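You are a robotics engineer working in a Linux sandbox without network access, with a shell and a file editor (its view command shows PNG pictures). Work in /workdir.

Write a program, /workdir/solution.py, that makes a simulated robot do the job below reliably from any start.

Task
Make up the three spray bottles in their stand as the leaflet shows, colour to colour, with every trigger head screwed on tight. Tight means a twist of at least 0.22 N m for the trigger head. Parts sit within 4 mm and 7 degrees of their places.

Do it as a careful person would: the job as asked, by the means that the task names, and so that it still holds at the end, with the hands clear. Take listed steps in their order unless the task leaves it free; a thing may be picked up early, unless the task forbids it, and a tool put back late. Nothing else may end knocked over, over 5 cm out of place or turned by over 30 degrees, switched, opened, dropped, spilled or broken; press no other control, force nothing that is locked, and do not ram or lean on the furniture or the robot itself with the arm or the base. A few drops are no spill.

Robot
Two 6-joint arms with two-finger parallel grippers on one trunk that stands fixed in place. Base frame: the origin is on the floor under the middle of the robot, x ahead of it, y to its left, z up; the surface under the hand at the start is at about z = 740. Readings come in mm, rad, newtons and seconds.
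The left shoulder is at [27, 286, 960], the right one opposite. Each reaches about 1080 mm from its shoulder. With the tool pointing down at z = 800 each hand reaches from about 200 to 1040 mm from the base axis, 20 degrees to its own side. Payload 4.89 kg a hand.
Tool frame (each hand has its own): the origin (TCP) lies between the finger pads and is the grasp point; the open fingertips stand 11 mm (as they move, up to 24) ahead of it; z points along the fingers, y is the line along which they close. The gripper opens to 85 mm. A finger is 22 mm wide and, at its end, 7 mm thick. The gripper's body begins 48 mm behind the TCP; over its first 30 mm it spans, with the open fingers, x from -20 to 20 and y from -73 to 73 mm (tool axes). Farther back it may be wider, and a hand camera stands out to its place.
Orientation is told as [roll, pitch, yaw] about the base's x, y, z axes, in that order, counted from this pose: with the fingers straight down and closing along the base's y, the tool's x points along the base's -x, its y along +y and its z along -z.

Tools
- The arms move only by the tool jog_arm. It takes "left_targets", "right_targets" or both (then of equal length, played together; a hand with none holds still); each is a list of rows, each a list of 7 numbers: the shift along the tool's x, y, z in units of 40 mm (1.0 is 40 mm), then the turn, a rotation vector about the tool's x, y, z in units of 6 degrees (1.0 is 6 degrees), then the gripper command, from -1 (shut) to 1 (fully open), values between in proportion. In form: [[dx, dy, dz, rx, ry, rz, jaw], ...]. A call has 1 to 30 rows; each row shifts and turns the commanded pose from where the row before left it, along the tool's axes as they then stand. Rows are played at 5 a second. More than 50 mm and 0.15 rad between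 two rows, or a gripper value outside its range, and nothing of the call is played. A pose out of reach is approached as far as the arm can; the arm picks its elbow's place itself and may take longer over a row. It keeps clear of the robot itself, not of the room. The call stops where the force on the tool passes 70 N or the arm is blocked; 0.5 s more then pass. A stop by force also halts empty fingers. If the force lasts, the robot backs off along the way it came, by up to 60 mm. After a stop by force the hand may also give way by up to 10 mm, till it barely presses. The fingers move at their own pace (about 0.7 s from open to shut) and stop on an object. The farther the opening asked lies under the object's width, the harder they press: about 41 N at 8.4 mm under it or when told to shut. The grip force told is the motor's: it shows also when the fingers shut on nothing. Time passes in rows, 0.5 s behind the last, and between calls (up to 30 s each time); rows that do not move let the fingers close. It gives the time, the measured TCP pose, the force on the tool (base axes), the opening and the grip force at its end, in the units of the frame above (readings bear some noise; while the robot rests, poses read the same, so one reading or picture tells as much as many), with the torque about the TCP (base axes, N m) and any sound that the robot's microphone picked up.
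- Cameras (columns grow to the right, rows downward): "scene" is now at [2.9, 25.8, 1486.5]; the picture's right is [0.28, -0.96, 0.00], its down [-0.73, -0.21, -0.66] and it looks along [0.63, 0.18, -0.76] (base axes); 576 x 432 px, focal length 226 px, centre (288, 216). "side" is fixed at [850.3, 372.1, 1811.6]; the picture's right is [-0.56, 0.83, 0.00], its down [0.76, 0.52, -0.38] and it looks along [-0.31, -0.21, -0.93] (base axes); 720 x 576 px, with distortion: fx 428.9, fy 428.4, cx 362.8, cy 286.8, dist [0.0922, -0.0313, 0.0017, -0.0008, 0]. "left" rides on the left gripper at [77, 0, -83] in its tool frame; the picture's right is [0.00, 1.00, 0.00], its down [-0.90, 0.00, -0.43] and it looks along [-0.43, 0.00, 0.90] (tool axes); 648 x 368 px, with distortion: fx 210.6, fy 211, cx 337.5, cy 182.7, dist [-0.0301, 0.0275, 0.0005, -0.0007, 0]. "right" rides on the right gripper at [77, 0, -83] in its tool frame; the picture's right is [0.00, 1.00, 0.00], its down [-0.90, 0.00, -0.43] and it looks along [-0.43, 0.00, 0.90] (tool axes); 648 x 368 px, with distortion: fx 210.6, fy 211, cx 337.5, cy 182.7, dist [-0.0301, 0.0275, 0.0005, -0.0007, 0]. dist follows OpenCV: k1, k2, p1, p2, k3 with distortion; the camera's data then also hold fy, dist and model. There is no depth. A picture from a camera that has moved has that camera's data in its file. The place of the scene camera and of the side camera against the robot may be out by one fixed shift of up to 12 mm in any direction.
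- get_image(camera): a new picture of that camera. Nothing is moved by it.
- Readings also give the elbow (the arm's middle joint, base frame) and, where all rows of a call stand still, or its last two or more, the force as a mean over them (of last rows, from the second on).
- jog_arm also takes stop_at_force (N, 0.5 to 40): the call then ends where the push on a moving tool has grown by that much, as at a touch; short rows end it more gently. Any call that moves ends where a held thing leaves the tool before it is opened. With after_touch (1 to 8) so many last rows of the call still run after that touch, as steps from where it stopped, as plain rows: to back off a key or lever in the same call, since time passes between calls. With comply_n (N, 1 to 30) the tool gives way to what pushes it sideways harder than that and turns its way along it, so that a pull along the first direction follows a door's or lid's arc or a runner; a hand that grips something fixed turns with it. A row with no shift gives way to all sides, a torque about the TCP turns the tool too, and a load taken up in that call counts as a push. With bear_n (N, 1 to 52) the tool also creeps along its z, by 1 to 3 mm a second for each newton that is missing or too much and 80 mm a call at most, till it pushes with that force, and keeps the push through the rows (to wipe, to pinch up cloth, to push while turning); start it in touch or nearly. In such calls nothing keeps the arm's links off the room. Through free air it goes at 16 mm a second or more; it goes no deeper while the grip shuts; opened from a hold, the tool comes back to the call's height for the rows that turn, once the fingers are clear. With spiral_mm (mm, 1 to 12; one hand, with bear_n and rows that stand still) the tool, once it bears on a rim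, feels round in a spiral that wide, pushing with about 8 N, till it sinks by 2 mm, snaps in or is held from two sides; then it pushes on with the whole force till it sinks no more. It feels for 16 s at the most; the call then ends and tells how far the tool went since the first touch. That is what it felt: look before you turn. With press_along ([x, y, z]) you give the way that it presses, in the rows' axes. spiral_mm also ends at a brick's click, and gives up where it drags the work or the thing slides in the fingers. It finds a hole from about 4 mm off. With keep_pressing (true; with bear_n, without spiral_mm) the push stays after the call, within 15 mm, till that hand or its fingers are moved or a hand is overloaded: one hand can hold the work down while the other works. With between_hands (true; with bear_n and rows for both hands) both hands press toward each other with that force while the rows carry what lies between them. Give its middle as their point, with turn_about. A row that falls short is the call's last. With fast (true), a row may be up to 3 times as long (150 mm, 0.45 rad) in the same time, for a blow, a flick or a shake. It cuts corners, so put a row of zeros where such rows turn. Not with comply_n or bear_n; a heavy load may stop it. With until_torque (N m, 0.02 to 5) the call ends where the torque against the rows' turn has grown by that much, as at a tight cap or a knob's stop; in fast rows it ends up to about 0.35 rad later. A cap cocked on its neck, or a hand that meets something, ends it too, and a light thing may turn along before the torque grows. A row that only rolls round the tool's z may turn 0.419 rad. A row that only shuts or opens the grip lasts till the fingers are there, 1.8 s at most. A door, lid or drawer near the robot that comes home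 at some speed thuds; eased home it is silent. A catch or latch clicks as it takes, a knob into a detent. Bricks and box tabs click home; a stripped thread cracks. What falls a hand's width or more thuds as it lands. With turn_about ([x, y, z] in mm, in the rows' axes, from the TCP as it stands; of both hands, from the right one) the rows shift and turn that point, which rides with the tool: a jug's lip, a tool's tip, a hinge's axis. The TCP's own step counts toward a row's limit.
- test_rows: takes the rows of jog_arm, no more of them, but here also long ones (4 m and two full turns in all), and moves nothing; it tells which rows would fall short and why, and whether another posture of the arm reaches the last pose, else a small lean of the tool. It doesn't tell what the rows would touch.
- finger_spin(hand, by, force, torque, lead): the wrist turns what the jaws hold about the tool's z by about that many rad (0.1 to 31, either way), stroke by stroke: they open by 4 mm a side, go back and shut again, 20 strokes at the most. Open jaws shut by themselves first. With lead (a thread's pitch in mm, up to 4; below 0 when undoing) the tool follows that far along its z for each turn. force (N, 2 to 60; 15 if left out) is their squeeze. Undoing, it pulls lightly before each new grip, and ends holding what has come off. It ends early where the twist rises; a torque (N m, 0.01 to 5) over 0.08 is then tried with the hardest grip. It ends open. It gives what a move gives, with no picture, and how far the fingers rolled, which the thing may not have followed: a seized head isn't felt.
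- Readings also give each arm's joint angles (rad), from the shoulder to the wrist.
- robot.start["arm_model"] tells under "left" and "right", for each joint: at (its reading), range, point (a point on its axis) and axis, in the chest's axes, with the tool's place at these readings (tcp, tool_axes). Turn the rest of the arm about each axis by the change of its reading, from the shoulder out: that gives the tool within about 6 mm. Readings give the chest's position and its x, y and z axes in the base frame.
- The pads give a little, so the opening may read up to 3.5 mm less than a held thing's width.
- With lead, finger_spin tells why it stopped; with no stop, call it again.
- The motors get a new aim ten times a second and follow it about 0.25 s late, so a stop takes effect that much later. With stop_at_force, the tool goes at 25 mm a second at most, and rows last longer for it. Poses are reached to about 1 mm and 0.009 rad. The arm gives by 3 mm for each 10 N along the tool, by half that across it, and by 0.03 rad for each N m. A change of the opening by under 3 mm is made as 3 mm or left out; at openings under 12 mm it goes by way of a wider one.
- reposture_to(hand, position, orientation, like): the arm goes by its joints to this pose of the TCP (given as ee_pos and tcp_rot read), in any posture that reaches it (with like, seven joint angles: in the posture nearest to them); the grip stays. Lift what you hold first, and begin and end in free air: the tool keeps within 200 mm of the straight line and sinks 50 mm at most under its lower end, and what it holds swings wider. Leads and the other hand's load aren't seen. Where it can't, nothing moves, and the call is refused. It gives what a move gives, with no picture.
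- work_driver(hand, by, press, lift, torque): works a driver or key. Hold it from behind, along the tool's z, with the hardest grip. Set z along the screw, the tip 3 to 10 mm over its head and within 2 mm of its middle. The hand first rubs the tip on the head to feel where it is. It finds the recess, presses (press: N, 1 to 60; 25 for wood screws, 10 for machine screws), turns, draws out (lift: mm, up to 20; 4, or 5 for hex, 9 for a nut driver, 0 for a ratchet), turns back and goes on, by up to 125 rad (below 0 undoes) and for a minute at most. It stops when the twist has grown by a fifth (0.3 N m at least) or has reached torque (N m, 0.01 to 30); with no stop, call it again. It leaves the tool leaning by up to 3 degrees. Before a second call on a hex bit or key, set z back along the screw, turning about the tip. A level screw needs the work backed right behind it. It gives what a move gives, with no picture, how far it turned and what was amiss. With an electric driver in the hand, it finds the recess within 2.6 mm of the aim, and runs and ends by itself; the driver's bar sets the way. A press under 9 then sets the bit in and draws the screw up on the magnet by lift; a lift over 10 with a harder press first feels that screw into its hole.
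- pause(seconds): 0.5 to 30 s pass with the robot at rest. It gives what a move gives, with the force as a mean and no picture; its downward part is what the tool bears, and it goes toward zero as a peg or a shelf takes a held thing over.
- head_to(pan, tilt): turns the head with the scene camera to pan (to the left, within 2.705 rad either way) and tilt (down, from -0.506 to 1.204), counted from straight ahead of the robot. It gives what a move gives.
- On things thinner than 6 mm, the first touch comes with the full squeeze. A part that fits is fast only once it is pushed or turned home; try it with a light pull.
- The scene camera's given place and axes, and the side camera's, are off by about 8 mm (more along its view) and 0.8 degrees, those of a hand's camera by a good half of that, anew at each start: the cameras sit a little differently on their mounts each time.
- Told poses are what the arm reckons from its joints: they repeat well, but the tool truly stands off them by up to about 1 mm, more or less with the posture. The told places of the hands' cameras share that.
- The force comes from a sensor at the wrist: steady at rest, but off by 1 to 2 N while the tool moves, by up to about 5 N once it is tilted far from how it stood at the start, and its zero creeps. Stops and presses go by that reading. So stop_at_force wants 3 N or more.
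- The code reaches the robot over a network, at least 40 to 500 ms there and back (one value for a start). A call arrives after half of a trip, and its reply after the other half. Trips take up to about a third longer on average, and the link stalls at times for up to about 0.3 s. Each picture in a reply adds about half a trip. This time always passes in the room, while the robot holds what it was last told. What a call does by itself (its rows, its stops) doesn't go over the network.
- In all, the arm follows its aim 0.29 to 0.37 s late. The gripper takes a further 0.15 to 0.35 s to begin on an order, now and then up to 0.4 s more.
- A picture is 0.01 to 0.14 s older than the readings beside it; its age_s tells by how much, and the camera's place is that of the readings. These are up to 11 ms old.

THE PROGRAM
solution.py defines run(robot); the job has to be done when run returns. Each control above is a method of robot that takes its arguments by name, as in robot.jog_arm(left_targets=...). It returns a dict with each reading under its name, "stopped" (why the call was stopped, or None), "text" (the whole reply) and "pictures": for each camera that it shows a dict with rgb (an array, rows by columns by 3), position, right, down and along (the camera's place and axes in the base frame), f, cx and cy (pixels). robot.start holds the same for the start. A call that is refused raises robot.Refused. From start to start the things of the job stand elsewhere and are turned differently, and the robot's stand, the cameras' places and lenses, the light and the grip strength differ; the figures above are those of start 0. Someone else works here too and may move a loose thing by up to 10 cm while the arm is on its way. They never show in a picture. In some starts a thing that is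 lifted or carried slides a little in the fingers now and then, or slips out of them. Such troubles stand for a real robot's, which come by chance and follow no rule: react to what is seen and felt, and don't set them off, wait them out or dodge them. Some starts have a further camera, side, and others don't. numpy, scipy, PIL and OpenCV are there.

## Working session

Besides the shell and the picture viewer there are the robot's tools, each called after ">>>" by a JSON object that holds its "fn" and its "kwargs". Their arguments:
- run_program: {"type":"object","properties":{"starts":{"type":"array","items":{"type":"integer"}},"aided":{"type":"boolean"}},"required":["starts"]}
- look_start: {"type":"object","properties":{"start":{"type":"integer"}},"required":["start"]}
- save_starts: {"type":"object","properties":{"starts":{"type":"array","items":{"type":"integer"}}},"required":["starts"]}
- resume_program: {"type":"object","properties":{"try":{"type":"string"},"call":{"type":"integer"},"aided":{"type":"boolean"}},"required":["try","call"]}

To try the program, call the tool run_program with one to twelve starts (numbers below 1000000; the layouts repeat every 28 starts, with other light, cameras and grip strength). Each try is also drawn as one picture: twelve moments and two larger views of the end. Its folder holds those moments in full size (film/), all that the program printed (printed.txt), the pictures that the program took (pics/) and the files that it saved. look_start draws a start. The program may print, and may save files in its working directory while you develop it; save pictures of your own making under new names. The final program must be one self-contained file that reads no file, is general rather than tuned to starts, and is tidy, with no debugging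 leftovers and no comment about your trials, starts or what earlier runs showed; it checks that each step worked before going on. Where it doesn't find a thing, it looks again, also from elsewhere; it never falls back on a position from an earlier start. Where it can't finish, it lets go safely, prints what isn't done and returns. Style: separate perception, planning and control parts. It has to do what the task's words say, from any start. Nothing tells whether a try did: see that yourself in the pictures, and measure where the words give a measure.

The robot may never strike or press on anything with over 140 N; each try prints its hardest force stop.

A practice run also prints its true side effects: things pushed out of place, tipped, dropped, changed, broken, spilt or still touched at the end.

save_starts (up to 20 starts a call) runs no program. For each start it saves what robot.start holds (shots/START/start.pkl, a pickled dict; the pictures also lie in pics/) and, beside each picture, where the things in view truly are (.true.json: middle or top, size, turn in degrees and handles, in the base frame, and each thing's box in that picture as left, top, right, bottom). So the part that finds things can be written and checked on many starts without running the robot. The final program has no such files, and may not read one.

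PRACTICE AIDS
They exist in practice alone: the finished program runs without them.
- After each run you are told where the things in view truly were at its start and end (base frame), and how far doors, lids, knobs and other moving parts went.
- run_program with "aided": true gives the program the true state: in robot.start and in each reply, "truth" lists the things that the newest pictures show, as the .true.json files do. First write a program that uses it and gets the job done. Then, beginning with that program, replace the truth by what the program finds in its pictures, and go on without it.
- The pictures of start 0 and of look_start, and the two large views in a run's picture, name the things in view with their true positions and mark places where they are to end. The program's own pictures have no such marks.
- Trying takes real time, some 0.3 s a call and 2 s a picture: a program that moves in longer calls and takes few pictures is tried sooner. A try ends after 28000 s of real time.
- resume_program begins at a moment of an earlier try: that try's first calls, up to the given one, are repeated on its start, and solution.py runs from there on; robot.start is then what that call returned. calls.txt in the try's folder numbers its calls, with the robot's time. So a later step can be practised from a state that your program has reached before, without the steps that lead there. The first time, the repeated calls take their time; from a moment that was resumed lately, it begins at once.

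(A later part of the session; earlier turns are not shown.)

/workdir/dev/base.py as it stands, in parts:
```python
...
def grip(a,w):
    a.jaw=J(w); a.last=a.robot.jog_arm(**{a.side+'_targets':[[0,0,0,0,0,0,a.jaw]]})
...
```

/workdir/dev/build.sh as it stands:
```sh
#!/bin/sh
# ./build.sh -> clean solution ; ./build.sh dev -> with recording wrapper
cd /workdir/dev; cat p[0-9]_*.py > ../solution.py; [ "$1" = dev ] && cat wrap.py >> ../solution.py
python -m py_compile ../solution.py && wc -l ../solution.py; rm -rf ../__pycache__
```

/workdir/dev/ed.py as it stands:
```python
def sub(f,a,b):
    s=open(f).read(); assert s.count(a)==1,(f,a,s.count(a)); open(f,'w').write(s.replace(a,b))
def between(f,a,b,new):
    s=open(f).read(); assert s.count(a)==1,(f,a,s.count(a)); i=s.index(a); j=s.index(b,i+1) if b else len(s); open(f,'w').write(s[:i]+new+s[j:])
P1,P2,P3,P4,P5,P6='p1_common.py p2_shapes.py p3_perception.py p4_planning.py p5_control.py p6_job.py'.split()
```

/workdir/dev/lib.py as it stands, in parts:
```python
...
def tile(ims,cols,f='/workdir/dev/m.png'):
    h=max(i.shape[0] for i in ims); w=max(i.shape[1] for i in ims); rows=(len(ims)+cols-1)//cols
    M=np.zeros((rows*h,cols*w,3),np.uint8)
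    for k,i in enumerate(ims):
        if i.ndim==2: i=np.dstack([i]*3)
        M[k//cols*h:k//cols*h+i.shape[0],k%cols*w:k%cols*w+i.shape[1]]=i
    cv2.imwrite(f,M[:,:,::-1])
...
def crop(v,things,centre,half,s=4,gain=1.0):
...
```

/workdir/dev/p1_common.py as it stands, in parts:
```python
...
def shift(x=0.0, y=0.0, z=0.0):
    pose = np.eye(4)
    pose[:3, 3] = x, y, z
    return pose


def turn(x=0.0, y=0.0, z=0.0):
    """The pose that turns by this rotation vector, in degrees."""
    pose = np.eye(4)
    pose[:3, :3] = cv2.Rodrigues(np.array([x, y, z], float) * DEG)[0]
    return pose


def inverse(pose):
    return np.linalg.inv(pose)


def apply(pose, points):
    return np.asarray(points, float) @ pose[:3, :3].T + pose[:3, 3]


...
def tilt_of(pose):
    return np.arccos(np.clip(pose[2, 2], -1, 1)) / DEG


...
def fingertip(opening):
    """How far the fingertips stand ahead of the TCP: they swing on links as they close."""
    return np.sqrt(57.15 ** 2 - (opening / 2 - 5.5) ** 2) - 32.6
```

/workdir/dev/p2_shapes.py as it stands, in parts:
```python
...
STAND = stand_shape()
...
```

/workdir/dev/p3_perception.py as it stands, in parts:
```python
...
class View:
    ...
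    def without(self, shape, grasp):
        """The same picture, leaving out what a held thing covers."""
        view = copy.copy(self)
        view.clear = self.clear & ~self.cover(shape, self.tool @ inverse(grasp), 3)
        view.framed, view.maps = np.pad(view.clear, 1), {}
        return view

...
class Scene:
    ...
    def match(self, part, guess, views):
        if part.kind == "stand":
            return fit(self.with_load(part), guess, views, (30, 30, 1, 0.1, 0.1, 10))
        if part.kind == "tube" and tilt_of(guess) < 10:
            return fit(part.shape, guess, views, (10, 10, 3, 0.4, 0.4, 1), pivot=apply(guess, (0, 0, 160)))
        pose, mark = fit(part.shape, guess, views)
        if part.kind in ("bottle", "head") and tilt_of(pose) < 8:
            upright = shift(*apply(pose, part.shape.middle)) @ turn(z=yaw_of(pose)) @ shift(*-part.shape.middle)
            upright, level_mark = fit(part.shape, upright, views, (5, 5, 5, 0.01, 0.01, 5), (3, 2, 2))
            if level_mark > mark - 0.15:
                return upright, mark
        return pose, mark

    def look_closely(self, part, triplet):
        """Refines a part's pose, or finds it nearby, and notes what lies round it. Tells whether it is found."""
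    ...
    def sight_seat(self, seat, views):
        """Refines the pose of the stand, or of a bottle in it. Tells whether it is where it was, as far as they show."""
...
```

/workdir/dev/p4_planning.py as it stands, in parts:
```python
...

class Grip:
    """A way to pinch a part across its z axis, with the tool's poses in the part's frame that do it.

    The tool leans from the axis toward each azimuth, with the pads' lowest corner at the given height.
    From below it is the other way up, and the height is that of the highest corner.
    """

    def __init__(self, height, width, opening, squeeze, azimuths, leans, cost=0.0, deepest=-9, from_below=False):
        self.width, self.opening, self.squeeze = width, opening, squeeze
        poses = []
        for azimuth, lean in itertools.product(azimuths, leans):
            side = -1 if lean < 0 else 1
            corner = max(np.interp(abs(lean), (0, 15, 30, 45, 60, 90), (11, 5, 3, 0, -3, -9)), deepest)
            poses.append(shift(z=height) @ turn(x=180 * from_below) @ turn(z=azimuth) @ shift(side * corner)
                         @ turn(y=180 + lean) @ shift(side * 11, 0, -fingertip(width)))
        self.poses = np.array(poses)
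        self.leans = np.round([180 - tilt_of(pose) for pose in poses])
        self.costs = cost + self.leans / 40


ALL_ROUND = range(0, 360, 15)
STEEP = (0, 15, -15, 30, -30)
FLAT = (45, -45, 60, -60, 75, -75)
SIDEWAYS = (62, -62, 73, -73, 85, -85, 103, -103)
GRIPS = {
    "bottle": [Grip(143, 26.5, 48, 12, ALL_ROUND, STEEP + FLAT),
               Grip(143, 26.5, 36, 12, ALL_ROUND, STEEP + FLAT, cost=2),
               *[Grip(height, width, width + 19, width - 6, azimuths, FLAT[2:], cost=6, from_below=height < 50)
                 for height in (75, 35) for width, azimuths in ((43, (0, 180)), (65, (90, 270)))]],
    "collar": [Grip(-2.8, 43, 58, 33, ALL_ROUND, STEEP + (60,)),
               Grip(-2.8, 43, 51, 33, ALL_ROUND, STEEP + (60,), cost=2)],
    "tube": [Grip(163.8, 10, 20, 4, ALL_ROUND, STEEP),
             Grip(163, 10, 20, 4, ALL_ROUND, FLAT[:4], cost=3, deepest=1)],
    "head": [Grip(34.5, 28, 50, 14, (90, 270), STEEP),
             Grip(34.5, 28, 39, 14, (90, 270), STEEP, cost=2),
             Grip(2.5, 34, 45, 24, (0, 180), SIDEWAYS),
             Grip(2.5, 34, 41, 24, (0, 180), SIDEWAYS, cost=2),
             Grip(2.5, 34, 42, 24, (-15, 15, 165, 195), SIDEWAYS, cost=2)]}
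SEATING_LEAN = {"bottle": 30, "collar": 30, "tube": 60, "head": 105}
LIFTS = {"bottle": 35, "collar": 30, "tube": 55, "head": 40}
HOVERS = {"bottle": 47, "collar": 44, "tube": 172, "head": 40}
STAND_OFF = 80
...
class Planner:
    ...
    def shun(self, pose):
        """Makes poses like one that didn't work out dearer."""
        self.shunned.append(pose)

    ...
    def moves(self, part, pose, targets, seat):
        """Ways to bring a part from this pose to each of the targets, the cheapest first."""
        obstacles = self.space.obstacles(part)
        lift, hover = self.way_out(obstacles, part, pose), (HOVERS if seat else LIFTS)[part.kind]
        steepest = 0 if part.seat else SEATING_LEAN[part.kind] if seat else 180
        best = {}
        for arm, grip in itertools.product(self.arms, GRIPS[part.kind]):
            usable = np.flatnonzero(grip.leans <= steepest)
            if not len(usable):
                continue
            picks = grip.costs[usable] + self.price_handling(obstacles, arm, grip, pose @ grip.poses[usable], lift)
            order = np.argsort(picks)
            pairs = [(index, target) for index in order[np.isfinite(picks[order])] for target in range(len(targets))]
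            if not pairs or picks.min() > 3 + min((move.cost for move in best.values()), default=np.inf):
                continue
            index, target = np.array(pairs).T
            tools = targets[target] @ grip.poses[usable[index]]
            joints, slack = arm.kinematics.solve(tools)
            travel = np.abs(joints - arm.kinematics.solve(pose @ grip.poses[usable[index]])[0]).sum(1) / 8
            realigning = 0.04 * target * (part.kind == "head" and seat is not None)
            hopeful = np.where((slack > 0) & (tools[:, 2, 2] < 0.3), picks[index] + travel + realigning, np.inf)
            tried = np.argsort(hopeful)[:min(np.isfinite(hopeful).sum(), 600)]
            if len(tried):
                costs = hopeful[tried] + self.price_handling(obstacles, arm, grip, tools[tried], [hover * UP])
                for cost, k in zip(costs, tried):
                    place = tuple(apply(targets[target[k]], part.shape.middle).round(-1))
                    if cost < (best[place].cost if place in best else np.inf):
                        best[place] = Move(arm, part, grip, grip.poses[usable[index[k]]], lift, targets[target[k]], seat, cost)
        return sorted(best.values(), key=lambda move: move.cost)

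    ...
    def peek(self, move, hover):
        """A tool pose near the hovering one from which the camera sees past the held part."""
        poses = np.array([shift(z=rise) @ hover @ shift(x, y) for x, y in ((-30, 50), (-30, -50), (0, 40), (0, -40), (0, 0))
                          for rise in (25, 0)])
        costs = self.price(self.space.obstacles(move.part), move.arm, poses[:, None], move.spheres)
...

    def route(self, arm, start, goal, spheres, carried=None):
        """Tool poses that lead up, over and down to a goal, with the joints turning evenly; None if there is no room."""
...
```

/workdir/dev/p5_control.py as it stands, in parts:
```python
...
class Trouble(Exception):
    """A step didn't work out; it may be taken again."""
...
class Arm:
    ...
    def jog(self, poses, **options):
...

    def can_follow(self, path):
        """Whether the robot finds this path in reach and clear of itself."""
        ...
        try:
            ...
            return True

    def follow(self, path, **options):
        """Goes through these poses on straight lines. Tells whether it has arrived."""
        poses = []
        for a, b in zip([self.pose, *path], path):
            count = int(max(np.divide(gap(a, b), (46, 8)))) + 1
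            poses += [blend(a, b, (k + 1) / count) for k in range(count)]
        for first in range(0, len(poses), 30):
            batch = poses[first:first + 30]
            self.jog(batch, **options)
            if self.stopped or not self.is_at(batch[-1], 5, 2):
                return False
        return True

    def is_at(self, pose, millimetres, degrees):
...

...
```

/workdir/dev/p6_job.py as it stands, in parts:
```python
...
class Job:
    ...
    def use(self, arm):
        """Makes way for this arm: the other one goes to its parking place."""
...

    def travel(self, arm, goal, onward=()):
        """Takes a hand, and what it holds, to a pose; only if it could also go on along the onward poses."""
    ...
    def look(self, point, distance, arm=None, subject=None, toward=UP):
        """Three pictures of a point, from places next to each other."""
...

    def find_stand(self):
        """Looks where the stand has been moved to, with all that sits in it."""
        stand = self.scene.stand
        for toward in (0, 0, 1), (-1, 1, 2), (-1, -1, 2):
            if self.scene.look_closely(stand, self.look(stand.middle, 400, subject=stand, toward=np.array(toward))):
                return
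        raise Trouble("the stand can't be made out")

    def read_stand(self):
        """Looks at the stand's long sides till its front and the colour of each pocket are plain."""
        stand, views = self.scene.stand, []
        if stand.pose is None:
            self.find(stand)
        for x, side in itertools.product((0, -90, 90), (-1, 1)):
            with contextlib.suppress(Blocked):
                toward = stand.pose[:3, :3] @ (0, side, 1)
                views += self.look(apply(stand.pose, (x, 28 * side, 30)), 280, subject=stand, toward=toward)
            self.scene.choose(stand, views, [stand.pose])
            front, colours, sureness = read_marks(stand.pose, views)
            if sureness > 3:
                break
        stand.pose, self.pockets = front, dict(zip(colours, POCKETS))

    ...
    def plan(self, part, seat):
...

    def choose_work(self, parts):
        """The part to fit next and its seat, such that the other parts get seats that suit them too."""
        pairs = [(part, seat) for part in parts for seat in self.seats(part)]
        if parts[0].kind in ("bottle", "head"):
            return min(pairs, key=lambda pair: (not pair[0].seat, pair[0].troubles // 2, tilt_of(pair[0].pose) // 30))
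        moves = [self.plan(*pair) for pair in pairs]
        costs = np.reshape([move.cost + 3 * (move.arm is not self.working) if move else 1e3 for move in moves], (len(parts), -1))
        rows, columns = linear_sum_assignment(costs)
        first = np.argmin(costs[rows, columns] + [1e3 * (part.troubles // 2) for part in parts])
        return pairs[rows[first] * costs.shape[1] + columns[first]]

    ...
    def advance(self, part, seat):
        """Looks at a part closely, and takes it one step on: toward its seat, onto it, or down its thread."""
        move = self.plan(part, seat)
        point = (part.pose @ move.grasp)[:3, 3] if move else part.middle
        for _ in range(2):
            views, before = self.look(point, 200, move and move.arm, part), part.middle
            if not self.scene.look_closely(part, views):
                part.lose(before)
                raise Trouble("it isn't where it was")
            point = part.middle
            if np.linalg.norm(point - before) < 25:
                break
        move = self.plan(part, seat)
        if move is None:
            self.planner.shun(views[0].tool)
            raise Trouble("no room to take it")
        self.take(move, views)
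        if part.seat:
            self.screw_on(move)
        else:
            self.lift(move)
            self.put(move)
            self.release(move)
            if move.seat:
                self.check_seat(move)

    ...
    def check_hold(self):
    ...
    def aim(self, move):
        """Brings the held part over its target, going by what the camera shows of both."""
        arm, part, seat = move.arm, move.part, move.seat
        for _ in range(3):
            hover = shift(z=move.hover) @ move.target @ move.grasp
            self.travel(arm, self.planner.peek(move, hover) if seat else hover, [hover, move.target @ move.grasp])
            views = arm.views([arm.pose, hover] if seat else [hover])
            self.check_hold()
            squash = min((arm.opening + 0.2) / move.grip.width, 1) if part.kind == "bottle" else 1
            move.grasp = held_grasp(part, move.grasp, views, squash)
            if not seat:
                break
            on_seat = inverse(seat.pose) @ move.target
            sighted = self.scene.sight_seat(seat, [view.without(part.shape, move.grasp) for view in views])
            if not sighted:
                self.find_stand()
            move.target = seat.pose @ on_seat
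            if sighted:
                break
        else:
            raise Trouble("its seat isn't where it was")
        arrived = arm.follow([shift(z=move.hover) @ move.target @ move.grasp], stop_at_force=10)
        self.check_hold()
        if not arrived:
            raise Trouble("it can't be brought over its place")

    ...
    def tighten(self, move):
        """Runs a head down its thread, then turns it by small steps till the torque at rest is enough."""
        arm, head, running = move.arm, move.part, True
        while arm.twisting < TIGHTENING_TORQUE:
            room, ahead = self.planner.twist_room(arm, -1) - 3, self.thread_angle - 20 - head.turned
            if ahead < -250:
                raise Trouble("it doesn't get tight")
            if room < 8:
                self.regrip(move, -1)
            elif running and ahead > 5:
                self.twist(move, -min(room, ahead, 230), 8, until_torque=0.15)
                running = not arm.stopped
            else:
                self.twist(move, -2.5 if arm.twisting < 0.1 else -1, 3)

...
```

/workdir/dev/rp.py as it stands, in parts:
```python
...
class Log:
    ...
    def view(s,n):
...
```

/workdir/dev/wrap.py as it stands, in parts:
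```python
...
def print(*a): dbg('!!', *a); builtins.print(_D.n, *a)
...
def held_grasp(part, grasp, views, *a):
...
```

```bash
cd /workdir/dev; cat > edit2.py <<'E'
from ed import *
sub(P5, '''            self.jog(batch, **options)
            if self.stopped''', '''            self.jog(batch, **options)
            if not self.stopped and not self.is_at(batch[-1], 3, 1.5) and self.is_at(batch[-1], 40, 8):
                self.jog(batch[-1:], **options)
            if self.stopped''')
sub(P3, '''        if part.kind in ("bottle", "head") and tilt_of(pose) < 8:''', '''        if part.kind in ("bottle", "head") and tilt_of(pose) < (20 if part.seat else 8):''')
sub(P3, '''            if level_mark > mark - 0.15:
                return upright, mark
''', '''            if level_mark > mark - 0.15:
                return upright, max(mark, level_mark)
''')
sub(P6, '''    def choose_work(self, parts):''', '''    def plan_surely(self, part, seat):
        """The best move whose end the robot itself finds clear of its body."""
        for _ in range(6):
            move = self.plan(part, seat)
            if move is None or part.seat:
                return move
            self.use(move.arm)
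            placing = move.target @ move.grasp
            path = self.planner.route(move.arm, move.arm.pose, shift(z=move.hover) @ placing, move.spheres, part)
            if path is None or move.arm.can_follow([*path, placing]):
                return move
            self.planner.shun(placing)
        return None

    def choose_work(self, parts):''')
sub(P6, '''        move = self.plan(part, seat)
        if move is None:
            self.planner.shun(views''', '''        move = self.plan_surely(part, seat)
        if move is None:
            self.planner.shun(views''')
between(P6, "        for _ in range(3):\n            hover = ", "        arrived = arm.follow([shift(z=move.hover)", '''        for _ in range(3):
            hover = shift(z=move.hover) @ move.target @ move.grasp
            try:
                self.travel(arm, self.planner.peek(move, hover) if seat else hover, [hover, move.target @ move.grasp])
            except Blocked:
                self.travel(arm, hover, [move.target @ move.grasp])
            views = arm.views([arm.pose, hover] if seat else [hover])
            self.check_hold()
            squash = min((arm.opening + 0.2) / move.grip.width, 1) if part.kind == "bottle" else 1
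            move.grasp = held_grasp(part, move.grasp, views, squash)
            if not seat:
                break
            on_seat = inverse(seat.pose) @ move.target
            sighted = self.scene.sight_seat(seat, [view.without(part.shape, move.grasp) for view in views])
            moved = not sighted and self.find_stand() > 5
            move.target = seat.pose @ on_seat
            if not moved:
                break
        else:
            raise Trouble("its seat isn't where it was")
''')
between(P6, "    def find_stand(self):", "    def read_stand", '''    def find_stand(self):
        """Looks where the stand is now, with all that sits in it. Tells how far it has moved."""
        stand = self.scene.stand
        corners = apply(stand.pose, STAND.vertices)
        for toward in (0, 0, 1), (-1, 1, 2), (-1, -1, 2):
            if self.scene.look_closely(stand, self.look(stand.middle, 400, subject=stand, toward=np.array(toward))):
                return np.abs(apply(stand.pose, STAND.vertices) - corners).max()
        raise Trouble("the stand can't be made out")

''')
sub(P6, '''            if ahead < -250:
                raise Trouble("it doesn't get tight")''', '''            if ahead < -250 or arm.force[2] > 15:
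                raise Trouble("it doesn't run down its thread")''')
E
python edit2.py; ./build.sh dev; cat > q2.py <<'E'
from rp import *
L=Log('019_start0'); v=L.views(815,828); print([x.n for x in v])
tile([crop(x,[],(646,-136,765),80,4) for x in v[::1][:6]],3)
E
OMP_NUM_THREADS=1 python q2.py; grep -E "^8[12][0-9] " ../runs/019_start0/dbg.txt | cut -c1-200
```

```text
1940 ../solution.py
[817, 819, 821, 824, 826, 828]
814 1450 !! SCREWED green head turned 751.0 next 744.3 True [586.9 111.9 941.3] y-95 t0 err [ 0.9 -1.1  1.3] (y-95 t0) [600.9 111.7 840.5] y91 t0 err [-2.1 -0.3  1.5] (y90 t0)
821 1456 close red head True 0.66 [ 644.7 -136.4  766.2] y79 t93 err [-1.3 -0.4  1.2] (y-99 t94)
821 1456 !! red head: no room to take it; trying again
828 1463 close red head True 0.68 [ 644.7 -136.3  766.4] y79 t94 err [-1.3 -0.3  1.4] (y-99 t94)
828 1463 !! red head: no room to take it; trying again
```

View /workdir/dev/m.png

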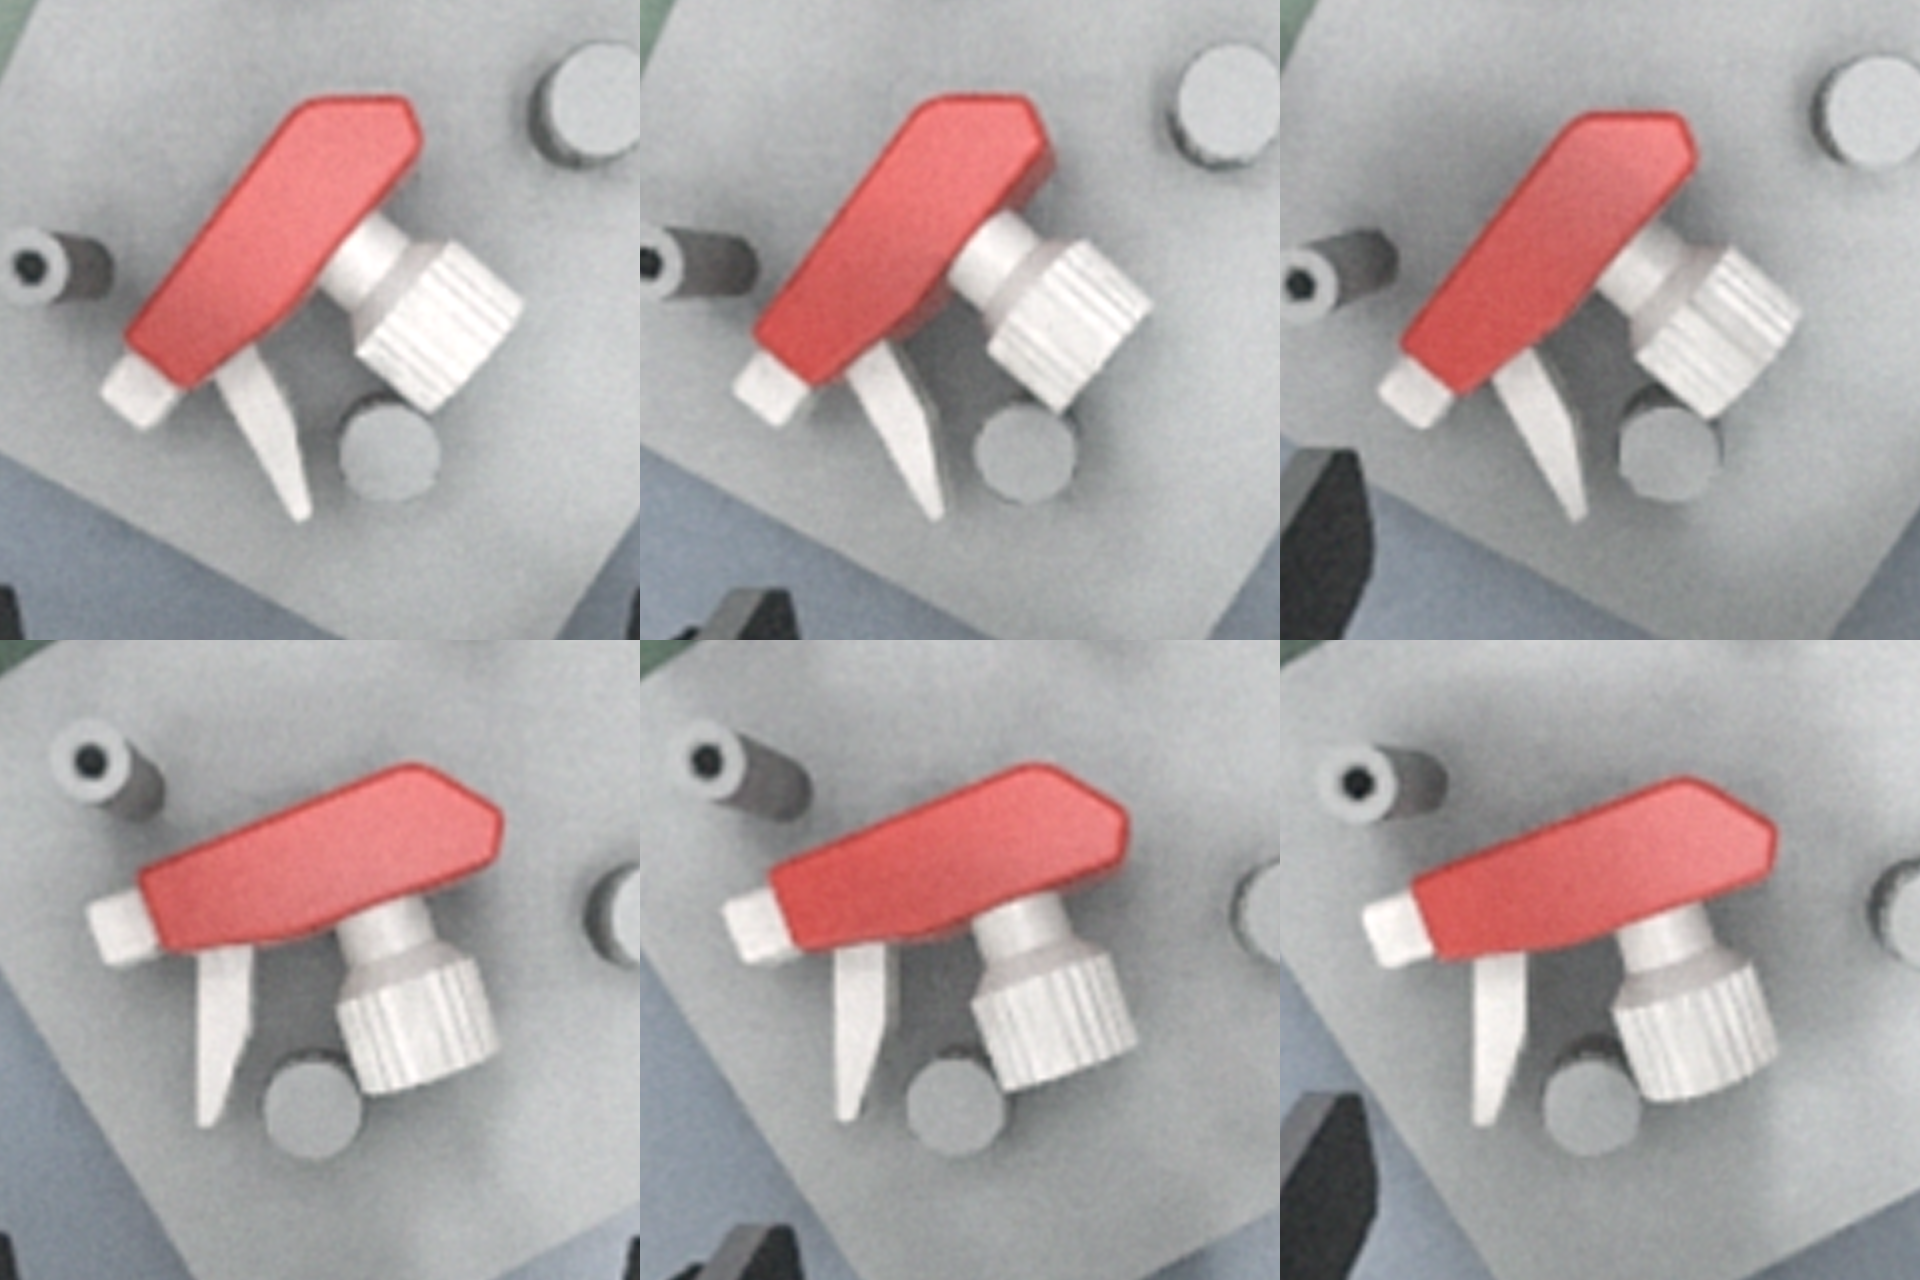

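```bash
cd /workdir/dev; cat > edit3.py <<'E'
from ed import *
between(P4, "class Grip:", "ALL_ROUND =", '''class Grip:
    """A way to pinch a part across the z axis of a frame in it, with the tool's poses in the part's frame that do it.

    The tool leans from that axis toward each azimuth, with the pads' lowest corner at the frame's origin.
    """

    def __init__(self, frame, width, opening, squeeze, azimuths, leans, cost=0.0, deepest=-9, seating=True):
        self.width, self.opening, self.squeeze, self.seating = width, opening, squeeze, seating
        poses = []
        for azimuth, lean in itertools.product(azimuths, leans):
            side = -1 if lean < 0 else 1
            corner = max(np.interp(abs(lean), (0, 15, 30, 45, 60, 90), (11, 5, 3, 0, -3, -9)), deepest)
            poses.append(frame @ turn(z=azimuth) @ shift(side * corner)
                         @ turn(y=180 + lean) @ shift(side * 11, 0, -fingertip(width)))
        self.poses = np.array(poses)
        self.leans = np.round([180 - tilt_of(pose) for pose in poses])
        self.costs = cost + self.leans / 40


''')
between(P4, "GRIPS = {", "SEATING_LEAN =", '''GRIPS = {
    "bottle": [Grip(shift(z=143), 26.5, 48, 12, ALL_ROUND, STEEP + FLAT),
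               Grip(shift(z=143), 26.5, 36, 12, ALL_ROUND, STEEP + FLAT, cost=2),
               *[Grip(frame, width, width + 19, width - 6, azimuths, FLAT[2:], cost=6)
                 for frame in (shift(z=75), shift(z=35) @ turn(x=180)) for width, azimuths in ((43, (0, 180)), (65, (90, 270)))]],
    "collar": [Grip(shift(z=-2.8), 43, 58, 33, ALL_ROUND, STEEP + (60,)),
               Grip(shift(z=-2.8), 43, 51, 33, ALL_ROUND, STEEP + (60,), cost=2)],
    "tube": [Grip(shift(z=163.8), 10, 20, 4, ALL_ROUND, STEEP),
             Grip(shift(z=163), 10, 20, 4, ALL_ROUND, FLAT[:4], cost=3, deepest=1)],
    "head": [Grip(shift(z=34.5), 28, 50, 14, (90, 270), STEEP),
             Grip(shift(z=34.5), 28, 39, 14, (90, 270), STEEP, cost=2),
             Grip(shift(z=2.5), 34, 45, 24, (0, 180), SIDEWAYS),
             Grip(shift(z=2.5), 34, 41, 24, (0, 180), SIDEWAYS, cost=2),
             Grip(shift(z=2.5), 34, 42, 24, (-15, 15, 165, 195), SIDEWAYS, cost=2),
             *[Grip(shift(-side * 8, 7, 33.3) @ turn(y=side * 90), 67, 80, 57, (90, 270), STEEP, cost=2, seating=False)
               for side in (1, -1)]]}
''')
sub(P4, "            usable = np.flatnonzero(grip.leans <= steepest)\n            if not len(usable):", "            usable = np.flatnonzero(grip.leans <= steepest)\n            if not len(usable) or (seat and not grip.seating):")
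E
python edit3.py; ./build.sh dev; (OMP_NUM_THREADS=1 timeout 550 python pl.py 0 > pl0.txt &  OMP_NUM_THREADS=1 timeout 550 python pl.py 1 > pl1.txt; wait); cat pl0.txt pl1.txt | tr ';' '\n' | grep -E "==|head|NO" | cut -c1-150 | head -70
```

```text
1941 ../solution.py
== 012_start11
  red head r g2 L103 c5.8 13/3/17 0s
on l g0 L0 c0.0  blue head l g2 L73 c3.9 13/26/24 1s
on l g0 L0 c0.0  green head l g2 L62 c2.8 25/35/39 2s
== 012_start19
  red head r g4 L62 c4.9 8/20/27 1s
on l g0 L0 c0.0  blue head r g2 L61 c3.2 9/17/26 1s
on l g0 L0 c0.0  green head r g0 L0 c0.7 19/13/24 1s
== 012_start25
  red head r g2 L62 c3.0 30/26/20 1s
on l g0 L0 c0.0  blue head l g5 L89 c9.1 ->[517  77] 10/9/7 l g2 L62 c2.8 11/9/31 8s
on l g0 L0 c0.0  green head l g0 L0 c0.5 17/9/20 1s
== 012_start4
  red head r g2 L61 c2.9 13/25/15 1s
on l g0 L0 c0.0  blue head l g2 L72 c3.2 8/28/26 1s
on l g0 L0 c0.0  green head r g0 L0 c0.5 19/9/18 1s
== 012_start8
  red head l g2 L62 c2.8 10/23/27 1s
on l g0 L0 c0.0  blue head r g2 L61 c3.3 9/37/24 1s
on l g0 L0 c0.0  green head l g2 L61 c4.1 16/5/25 1s
== 012_start12
  red head l g0 L0 c0.2 6/18/11 1s
on l g0 L0 c0.0  blue head l g2 L61 c2.9 13/18/26 1s
on l g0 L0 c0.0  green head l g2 L62 c2.8 23/30/27 2s
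== 012_start22
  red head r g2 L72 c3.8 9/20/25 1s
on l g0 L0 c0.0  blue head l g4 L61 c7.2 16/22/30 1s
on l g0 L0 c0.0  green head r g0 L0 c0.7 11/14/24 1s
== 012_start27
  collar r g0 L30 c1.9 12/NOROUTE/17 1s
  red head r g4 L61 c5.7 12/14/27 1s
on l g0 L0 c0.0  blue head l g2 L61 c3.0 10/6/27 1s
on l g0 L0 c0.0  green head l g0 L0 c0.9 22/15/39 1s
== 012_start5
  red head l g2 L61 c2.8 13/4/18 1s
on l g0 L0 c0.0  blue head r g2 L61 c3.1 23/6/26 1s
on l g0 L0 c0.0  green head l g0 L0 c1.0 NOROUTE/39/24 1s
== 012_start9
  red head l g0 L0 c0.4 15/6/18 1s
on l g0 L0 c0.0  blue head r g2 L62 c3.3 11/14/36 1s
on l g0 L0 c0.0  green head l g0 L0 c0.5 7/18/25 1s
```

>>> {"fn": "run_program", "kwargs": {"starts": [0,2,1,8], "aided": true}}

```text
start 0: the program ran to its end; ended at 719 s after 460 calls; force stops 0; side effects: spray head2 is still touched; picture: runs/022_start0/film.png
truly, at the start (base frame, mm): bottle stand middle [604.0, 227.0, 763.0], turned -91.0 degrees; washroom refill bottle middle [535.0, 555.0, 834.0], turned -90.0 degrees; warning collar middle [428.0, 620.0, 751.0], turned 154.0 degrees; dip tube middle [475.0, -194.0, 835.0], turned -90.0 degrees; glass refill bottle middle [796.0, 571.0, 826.0], turned 160.0 degrees; warning collar middle [369.0, 234.0, 745.0], turned -174.0 degrees; dip tube middle [571.0, -194.0, 835.0], turned -90.0 degrees; counter refill bottle middle [446.0, 251.0, 826.0], turned 86.0 degrees; warning collar middle [355.0, 353.0, 745.0], turned 157.0 degrees; dip tube middle [666.0, -195.0, 835.0], turned -90.0 degrees; trigger head middle [646.0, -136.0, 765.0], turned -99.0 degrees; trigger head middle [439.0, 121.0, 757.0], turned 55.0 degrees; trigger head middle [541.0, -97.0, 782.0],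 turned 125.0 degrees; cistern block box middle [660.0, -285.0, 781.0], turned -86.0 degrees; spray leaflet middle [849.0, 214.0, 873.0], turned -92.0 degrees; cistern block box middle [750.0, -280.0, 781.0], turned -96.0 degrees
truly, at the end (base frame, mm): bottle stand middle [604.0, 227.0, 763.0], turned -91.0 degrees; washroom refill bottle middle [607.0, 342.0, 839.0], turned -92.0 degrees; warning collar middle [607.0, 342.0, 899.0], turned 118.0 degrees; dip tube middle [601.0, 112.0, 854.0], turned -45.0 degrees; glass refill bottle middle [603.0, 227.0, 839.0], turned 89.0 degrees; warning collar middle [601.0, 112.0, 900.0], turned 155.0 degrees; dip tube middle [604.0, 226.0, 854.0], turned -62.0 degrees; counter refill bottle middle [602.0, 112.0, 839.0], turned 92.0 degrees; warning collar middle [603.0, 227.0, 899.0], turned 128.0 degrees; dip tube middle [607.0, 342.0, 854.0], turned -31.0 degrees; trigger head middle [646.0, -136.0, 765.0], turned -99.0 degrees; trigger head middle [439.0, 121.0, 757.0], turned 55.0 degrees; trigger head middle [587.0, 105.0, 946.0], turned -67.0 degrees; spray leaflet middle [849.0, 214.0, 873.0], turned -92.0 degrees; trigger board middle [571.0, -134.0, 764.0], turned -90.0 degrees; cistern block box middle [660.0, -285.0, 781.0], turned -86.0 degrees
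truly, parts that move: yellow display tray left front ear turns from 90 (shut) to 0 (open) degrees: 0 at the start, 0 to 0 on the way, 0 at the end; yellow display tray left inner wall turns from 90 (shut) to 0 (open) degrees: 0 at the start, 0 to 0 on the way, 0 at the end
460 t recent call last):
  File "solution.py", line 1936, in run
    try: _run(Rec(robot))
         ~~~~^^^^^^^^^^^^
  File "solution.py", line 1862, in run
    job.do()
    ~~~~~~^^
  File "solution.py", line 1390, in do
    self.fit_all(list(parts))
    ~~~~~~~~~~~~^^^^^^^^^^^^^
  File "solution.py", line 1577, in fit_all
    self.advance(part, seat)
    ~~~~~~~~~~~~^^^^^^^^^^^^
  File "solution.py", line 1605, in advance
    self.screw_on(move)
    ~~~~~~~~~~~~~^^^^^^
  File "solution.py", line 1907, in g
    r = f(*a, **k)
  File "solution.py", line 1834, in screw_on
    self.start_thread(move)
    ~~~~~~~~~~~~~~~~~^^^^^^
  File "solution.py", line 1803, in start_thread
    engaged = self.unscrew(move)
  File "solution.py", line 1781, in unscrew
    self.twist(move, 1.2, 2)
    ~~~~~~~~~~^^^^^^^^^^^^^^
  File "solution.py", line 1908, in g
    if after: after(r, *a, **k)
              ~~~~~^^^^^^^^^^^^
  File "solution.py", line 1925, in <lambda>
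    _hook(Job, 'twist', lambda r, s, m, a, *k, **o: dbg('  twist %.1f by %.1f turned %.1f Tz %.3f F %s dz %.1f o %.1f' % (a, r, m.part.turned, m.arm.twisting, m.arm.force, (m.arm.pose @ inverse(m.grasp))[2, 3] - m.part.pose[2, 3], m.arm.opening)))
                                                        ~~~~~~~~~~~~~~~~~~~~~~~~~~~~~~~~~~~~~~~~~~~~~~~~~~~~~~~~~~~~~~~^~~~~~~~~~~~~~~~~~~~~~~~~~~~~~~~~~~~~~~~~~~~~~~~~~~~~~~~~~~~~~~~~~~~~~~~~~~~~~~~~~~~~~~~~~~~~~~~~~~~~~~~~~~~~~~~~~~~~~~~~~~~~~
TypeError: must be real number, not NoneType

calls 460 robot s 718 real s 797

start 2: the program ran to its end; ended at 824 s after 500 calls; force stops 0; side effects: spray head2 is still touched; picture: runs/022_start2/film.png
truly, at the start (base frame, mm): bottle stand middle [448.0, 60.0, 763.0], turned -92.0 degrees; washroom refill bottle middle [435.0, 405.0, 834.0], turned -90.0 degrees; warning collar middle [255.0, 171.0, 745.0], turned 74.0 degrees; dip tube middle [322.0, -315.0, 835.0], turned -86.0 degrees; glass refill bottle middle [564.0, 263.0, 834.0], turned -89.0 degrees; warning collar middle [331.0, 135.0, 745.0], turned 170.0 degrees; dip tube middle [417.0, -307.0, 835.0], turned -86.0 degrees; counter refill bottle middle [390.0, 633.0, 762.0], turned -162.0 degrees; warning collar middle [332.0, 201.0, 745.0], turned 168.0 degrees; dip tube middle [511.0, -300.0, 835.0], turned -86.0 degrees; trigger head middle [583.0, -337.0, 762.0], turned -83.0 degrees; trigger head middle [240.0, -249.0, 760.0], turned -176.0 degrees; trigger head middle [451.0, -223.0, 782.0], turned 3.0 degrees; cistern block box middle [560.0, -435.0, 781.0], turned -86.0 degrees; trigger board middle [412.0, -248.0, 764.0], turned -86.0 degrees; spray leaflet middle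 [746.0, 49.0, 873.0], turned -102.0 degrees
truly, at the end (base frame, mm): bottle stand middle [448.0, 60.0, 763.0], turned -92.0 degrees; washroom refill bottle middle [450.0, 174.0, 839.0], turned -92.0 degrees; warning collar middle [447.0, 61.0, 899.0], turned 40.0 degrees; dip tube middle [450.0, 175.0, 854.0], turned -24.0 degrees; glass refill bottle middle [447.0, 61.0, 839.0], turned -91.0 degrees; warning collar middle [446.0, -53.0, 900.0], turned 144.0 degrees; dip tube middle [445.0, -54.0, 854.0], turned -63.0 degrees; counter refill bottle middle [445.0, -54.0, 839.0], turned -93.0 degrees; warning collar middle [451.0, 174.0, 899.0], turned 171.0 degrees; dip tube middle [447.0, 61.0, 854.0], turned -45.0 degrees; trigger head middle [583.0, -336.0, 762.0], turned -83.0 degrees; trigger head middle [240.0, -249.0, 760.0], turned -176.0 degrees; trigger head middle [430.0, -59.0, 946.0], turned -72.0 degrees; trigger board middle [412.0, -248.0, 764.0], turned -86.0 degrees; spray leaflet middle [746.0, 49.0, 873.0], turned -102.0 degrees; yellow display tray front wall middle [510.0, -730.0, 741.0], turned to 0.0 degrees (shut 90.0, open 0.0)
truly, parts that move: yellow display tray left front ear turns from 90 (shut) to 0 (open) degrees: 0 at the start, 0 to 0 on the way, 0 at the end; yellow display tray front wall turns from 90 (shut) to 0 (open) degrees: 0 at the start, 0 to 0 on the way, 0 at the end
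500 t recent call last):
  File "solution.py", line 1936, in run
    try: _run(Rec(robot))
         ~~~~^^^^^^^^^^^^
  File "solution.py", line 1862, in run
    job.do()
    ~~~~~~^^
  File "solution.py", line 1390, in do
    self.fit_all(list(parts))
    ~~~~~~~~~~~~^^^^^^^^^^^^^
  File "solution.py", line 1577, in fit_all
    self.advance(part, seat)
    ~~~~~~~~~~~~^^^^^^^^^^^^
  File "solution.py", line 1605, in advance
    self.screw_on(move)
    ~~~~~~~~~~~~~^^^^^^
  File "solution.py", line 1907, in g
    r = f(*a, **k)
  File "solution.py", line 1834, in screw_on
    self.start_thread(move)
    ~~~~~~~~~~~~~~~~~^^^^^^
  File "solution.py", line 1803, in start_thread
    engaged = self.unscrew(move)
  File "solution.py", line 1781, in unscrew
    self.twist(move, 1.2, 2)
    ~~~~~~~~~~^^^^^^^^^^^^^^
  File "solution.py", line 1908, in g
    if after: after(r, *a, **k)
              ~~~~~^^^^^^^^^^^^
  File "solution.py", line 1925, in <lambda>
    _hook(Job, 'twist', lambda r, s, m, a, *k, **o: dbg('  twist %.1f by %.1f turned %.1f Tz %.3f F %s dz %.1f o %.1f' % (a, r, m.part.turned, m.arm.twisting, m.arm.force, (m.arm.pose @ inverse(m.grasp))[2, 3] - m.part.pose[2, 3], m.arm.opening)))
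                                                        ~~~~~~~~~~~~~~~~~~~~~~~~~~~~~~~~~~~~~~~~~~~~~~~~~~~~~~~~~~~~~~~^~~~~~~~~~~~~~~~~~~~~~~~~~~~~~~~~~~~~~~~~~~~~~~~~~~~~~~~~~~~~~~~~~~~~~~~~~~~~~~~~~~~~~~~~~~~~~~~~~~~~~~~~~~~~~~~~~~~~~~~~~~~~~
TypeError: must be real number, not NoneType

calls 500 robot s 824 real s 904

start 1: the program ran to its end; ended at 752 s after 464 calls; force stops 0; side effects: spray head2 is still touched; picture: runs/022_start1/film.png
truly, at the start (base frame, mm): bottle stand middle [522.0, 159.0, 763.0], turned -89.0 degrees; washroom refill bottle middle [485.0, 505.0, 834.0], turned -90.0 degrees; warning collar middle [523.0, 582.0, 745.0], turned 128.0 degrees; dip tube middle [357.0, -233.0, 835.0], turned -86.0 degrees; glass refill bottle middle [417.0, 205.0, 826.0], turned 141.0 degrees; warning collar middle [439.0, 600.0, 745.0], turned -95.0 degrees; dip tube middle [452.0, -226.0, 835.0], turned -86.0 degrees; counter refill bottle middle [386.0, 285.0, 826.0], turned 7.0 degrees; warning collar middle [643.0, 554.0, 751.0], turned -137.0 degrees; dip tube middle [546.0, -220.0, 835.0], turned -86.0 degrees; trigger head middle [638.0, -134.0, 757.0], turned 89.0 degrees; trigger head middle [330.0, 57.0, 757.0], turned -140.0 degrees; trigger head middle [445.0, -120.0, 782.0], turned -176.0 degrees; cistern block box middle [610.0, -335.0, 781.0], turned -86.0 degrees; cistern block box middle [700.0, -330.0, 781.0], turned -96.0 degrees; yellow display tray left inner wall middle [655.0, -431.0, 741.0], turned to 0.0 degrees (shut 90.0, open 0.0)
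truly, at the end (base frame, mm): bottle stand middle [522.0, 159.0, 763.0], turned -89.0 degrees; washroom refill bottle middle [520.0, 275.0, 839.0], turned -89.0 degrees; warning collar middle [520.0, 275.0, 899.0], turned 99.0 degrees; dip tube middle [525.0, 46.0, 854.0], turned -53.0 degrees; glass refill bottle middle [522.0, 160.0, 839.0], turned 91.0 degrees; warning collar middle [523.0, 159.0, 899.0], turned -157.0 degrees; dip tube middle [523.0, 159.0, 854.0], turned -54.0 degrees; counter refill bottle middle [526.0, 45.0, 839.0], turned -90.0 degrees; warning collar middle [526.0, 46.0, 900.0], turned 164.0 degrees; dip tube middle [520.0, 276.0, 854.0], turned -57.0 degrees; trigger head middle [638.0, -134.0, 757.0], turned 89.0 degrees; trigger head middle [330.0, 57.0, 757.0], turned -140.0 degrees; trigger head middle [511.0, 39.0, 946.0], turned -67.0 degrees; trigger board middle [448.0, -166.0, 764.0], turned -86.0 degrees; spray leaflet middle [800.0, 204.0, 873.0], turned -85.0 degrees; cistern block box middle [610.0, -335.0, 781.0], turned -86.0 degrees
truly, parts that move: yellow display tray left inner wall turns from 90 (shut) to 0 (open) degrees: 0 at the start, 0 to 0 on the way, 0 at the end; yellow display tray left front ear turns from 90 (shut) to 0 (open) degrees: 0 at the start, 0 to 0 on the way, 0 at the end
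464 t recent call last):
  File "solution.py", line 1936, in run
    try: _run(Rec(robot))
         ~~~~^^^^^^^^^^^^
  File "solution.py", line 1862, in run
    job.do()
    ~~~~~~^^
  File "solution.py", line 1390, in do
    self.fit_all(list(parts))
    ~~~~~~~~~~~~^^^^^^^^^^^^^
  File "solution.py", line 1577, in fit_all
    self.advance(part, seat)
    ~~~~~~~~~~~~^^^^^^^^^^^^
  File "solution.py", line 1605, in advance
    self.screw_on(move)
    ~~~~~~~~~~~~~^^^^^^
  File "solution.py", line 1907, in g
    r = f(*a, **k)
  File "solution.py", line 1834, in screw_on
    self.start_thread(move)
    ~~~~~~~~~~~~~~~~~^^^^^^
  File "solution.py", line 1803, in start_thread
    engaged = self.unscrew(move)
  File "solution.py", line 1781, in unscrew
    self.twist(move, 1.2, 2)
    ~~~~~~~~~~^^^^^^^^^^^^^^
  File "solution.py", line 1908, in g
    if after: after(r, *a, **k)
              ~~~~~^^^^^^^^^^^^
  File "solution.py", line 1925, in <lambda>
    _hook(Job, 'twist', lambda r, s, m, a, *k, **o: dbg('  twist %.1f by %.1f turned %.1f Tz %.3f F %s dz %.1f o %.1f' % (a, r, m.part.turned, m.arm.twisting, m.arm.force, (m.arm.pose @ inverse(m.grasp))[2, 3] - m.part.pose[2, 3], m.arm.opening)))
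                                                        ~~~~~~~~~~~~~~~~~~~~~~~~~~~~~~~~~~~~~~~~~~~~~~~~~~~~~~~~~~~~~~~^~~~~~~~~~~~~~~~~~~~~~~~~~~~~~~~~~~~~~~~~~~~~~~~~~~~~~~~~~~~~~~~~~~~~~~~~~~~~~~~~~~~~~~~~~~~~~~~~~~~~~~~~~~~~~~~~~~~~~~~~~~~~~
TypeError: must be real number, not NoneType

calls 464 robot s 752 real s 799

start 8: the program ran to its end; ended at 989 s after 538 calls; force stops 0; side effects: spray head0 is still touched; picture: runs/022_start8/film.png
truly, at the start (base frame, mm): bottle stand middle [549.0, 249.0, 763.0], turned -93.0 degrees; washroom refill bottle middle [458.0, 542.0, 834.0], turned -180.0 degrees; warning collar middle [714.0, 613.0, 745.0], turned -135.0 degrees; dip tube middle [390.0, -100.0, 835.0], turned -90.0 degrees; glass refill bottle middle [587.0, 787.0, 765.0], turned 162.0 degrees; warning collar middle [430.0, 324.0, 745.0], turned 147.0 degrees; dip tube middle [485.0, -100.0, 835.0], turned -90.0 degrees; counter refill bottle middle [326.0, 426.0, 826.0], turned 10.0 degrees; warning collar middle [338.0, 321.0, 745.0], turned 86.0 degrees; dip tube middle [580.0, -100.0, 835.0], turned -90.0 degrees; trigger head middle [429.0, -152.0, 762.0], turned -93.0 degrees; trigger head middle [326.0, 128.0, 757.0], turned 159.0 degrees; trigger head middle [511.0, -53.0, 765.0], turned -29.0 degrees; cistern block box middle [610.0, -235.0, 781.0], turned -86.0 degrees; cistern block box middle [700.0, -230.0, 781.0], turned -96.0 degrees; trigger board middle [485.0, -40.0, 764.0], turned -90.0 degrees
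truly, at the end (base frame, mm): bottle stand middle [549.0, 249.0, 763.0], turned -93.0 degrees; washroom refill bottle middle [555.0, 363.0, 840.0], turned 90.0 degrees; warning collar middle [550.0, 250.0, 899.0], turned -169.0 degrees; dip tube middle [554.0, 363.0, 855.0], turned -26.0 degrees; glass refill bottle middle [550.0, 250.0, 839.0], turned 88.0 degrees; warning collar middle [555.0, 363.0, 900.0], turned 144.0 degrees; dip tube middle [550.0, 250.0, 854.0], turned -62.0 degrees; counter refill bottle middle [544.0, 134.0, 839.0], turned -94.0 degrees; warning collar middle [543.0, 135.0, 899.0], turned 57.0 degrees; dip tube middle [544.0, 134.0, 854.0], turned -61.0 degrees; trigger head middle [543.0, 351.0, 946.0], turned -42.0 degrees; trigger head middle [326.0, 128.0, 757.0], turned 159.0 degrees; trigger head middle [511.0, -53.0, 765.0], turned -29.0 degrees; spray leaflet middle [757.0, 258.0, 873.0], turned -92.0 degrees; bottle board middle [485.0, 560.0, 748.0], turned -90.0 degrees; cistern block box middle [560.0, -825.0, 781.0], turned -87.0 degrees
truly, parts that move: yellow display tray left front ear turns from 90 (shut) to 0 (open) degrees: 0 at the start, 0 to 0 on the way, 0 at the end; yellow display tray left inner wall turns from 90 (shut) to 0 (open) degrees: 0 at the start, 0 to 0 on the way, 0 at the end; yellow display tray left wall top turns from 90 (shut) to 0 (open) degrees: 0 at the start, 0 to 0 on the way, 0 at the end; yellow display tray right front ear turns from 90 (shut) to 0 (open) degrees: 0 at the start, 0 to 0 on the way, 0 at the end
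352 collar: it has been moved; trying again
538 t recent call last):
  File "solution.py", line 1936, in run
    try: _run(Rec(robot))
         ~~~~^^^^^^^^^^^^
  File "solution.py", line 1862, in run
    job.do()
    ~~~~~~^^
  File "solution.py", line 1390, in do
    self.fit_all(list(parts))
    ~~~~~~~~~~~~^^^^^^^^^^^^^
  File "solution.py", line 1577, in fit_all
    self.advance(part, seat)
    ~~~~~~~~~~~~^^^^^^^^^^^^
  File "solution.py", line 1605, in advance
    self.screw_on(move)
    ~~~~~~~~~~~~~^^^^^^
  File "solution.py", line 1907, in g
    r = f(*a, **k)
  File "solution.py", line 1834, in screw_on
    self.start_thread(move)
    ~~~~~~~~~~~~~~~~~^^^^^^
  File "solution.py", line 1803, in start_thread
    engaged = self.unscrew(move)
  File "solution.py", line 1781, in unscrew
    self.twist(move, 1.2, 2)
    ~~~~~~~~~~^^^^^^^^^^^^^^
  File "solution.py", line 1908, in g
    if after: after(r, *a, **k)
              ~~~~~^^^^^^^^^^^^
  File "solution.py", line 1925, in <lambda>
    _hook(Job, 'twist', lambda r, s, m, a, *k, **o: dbg('  twist %.1f by %.1f turned %.1f Tz %.3f F %s dz %.1f o %.1f' % (a, r, m.part.turned, m.arm.twisting, m.arm.force, (m.arm.pose @ inverse(m.grasp))[2, 3] - m.part.pose[2, 3], m.arm.opening)))
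                                                        ~~~~~~~~~~~~~~~~~~~~~~~~~~~~~~~~~~~~~~~~~~~~~~~~~~~~~~~~~~~~~~~^~~~~~~~~~~~~~~~~~~~~~~~~~~~~~~~~~~~~~~~~~~~~~~~~~~~~~~~~~~~~~~~~~~~~~~~~~~~~~~~~~~~~~~~~~~~~~~~~~~~~~~~~~~~~~~~~~~~~~~~~~~~~~
TypeError: must be real number, not NoneType

calls 538 robot s 988 real s 1055
```

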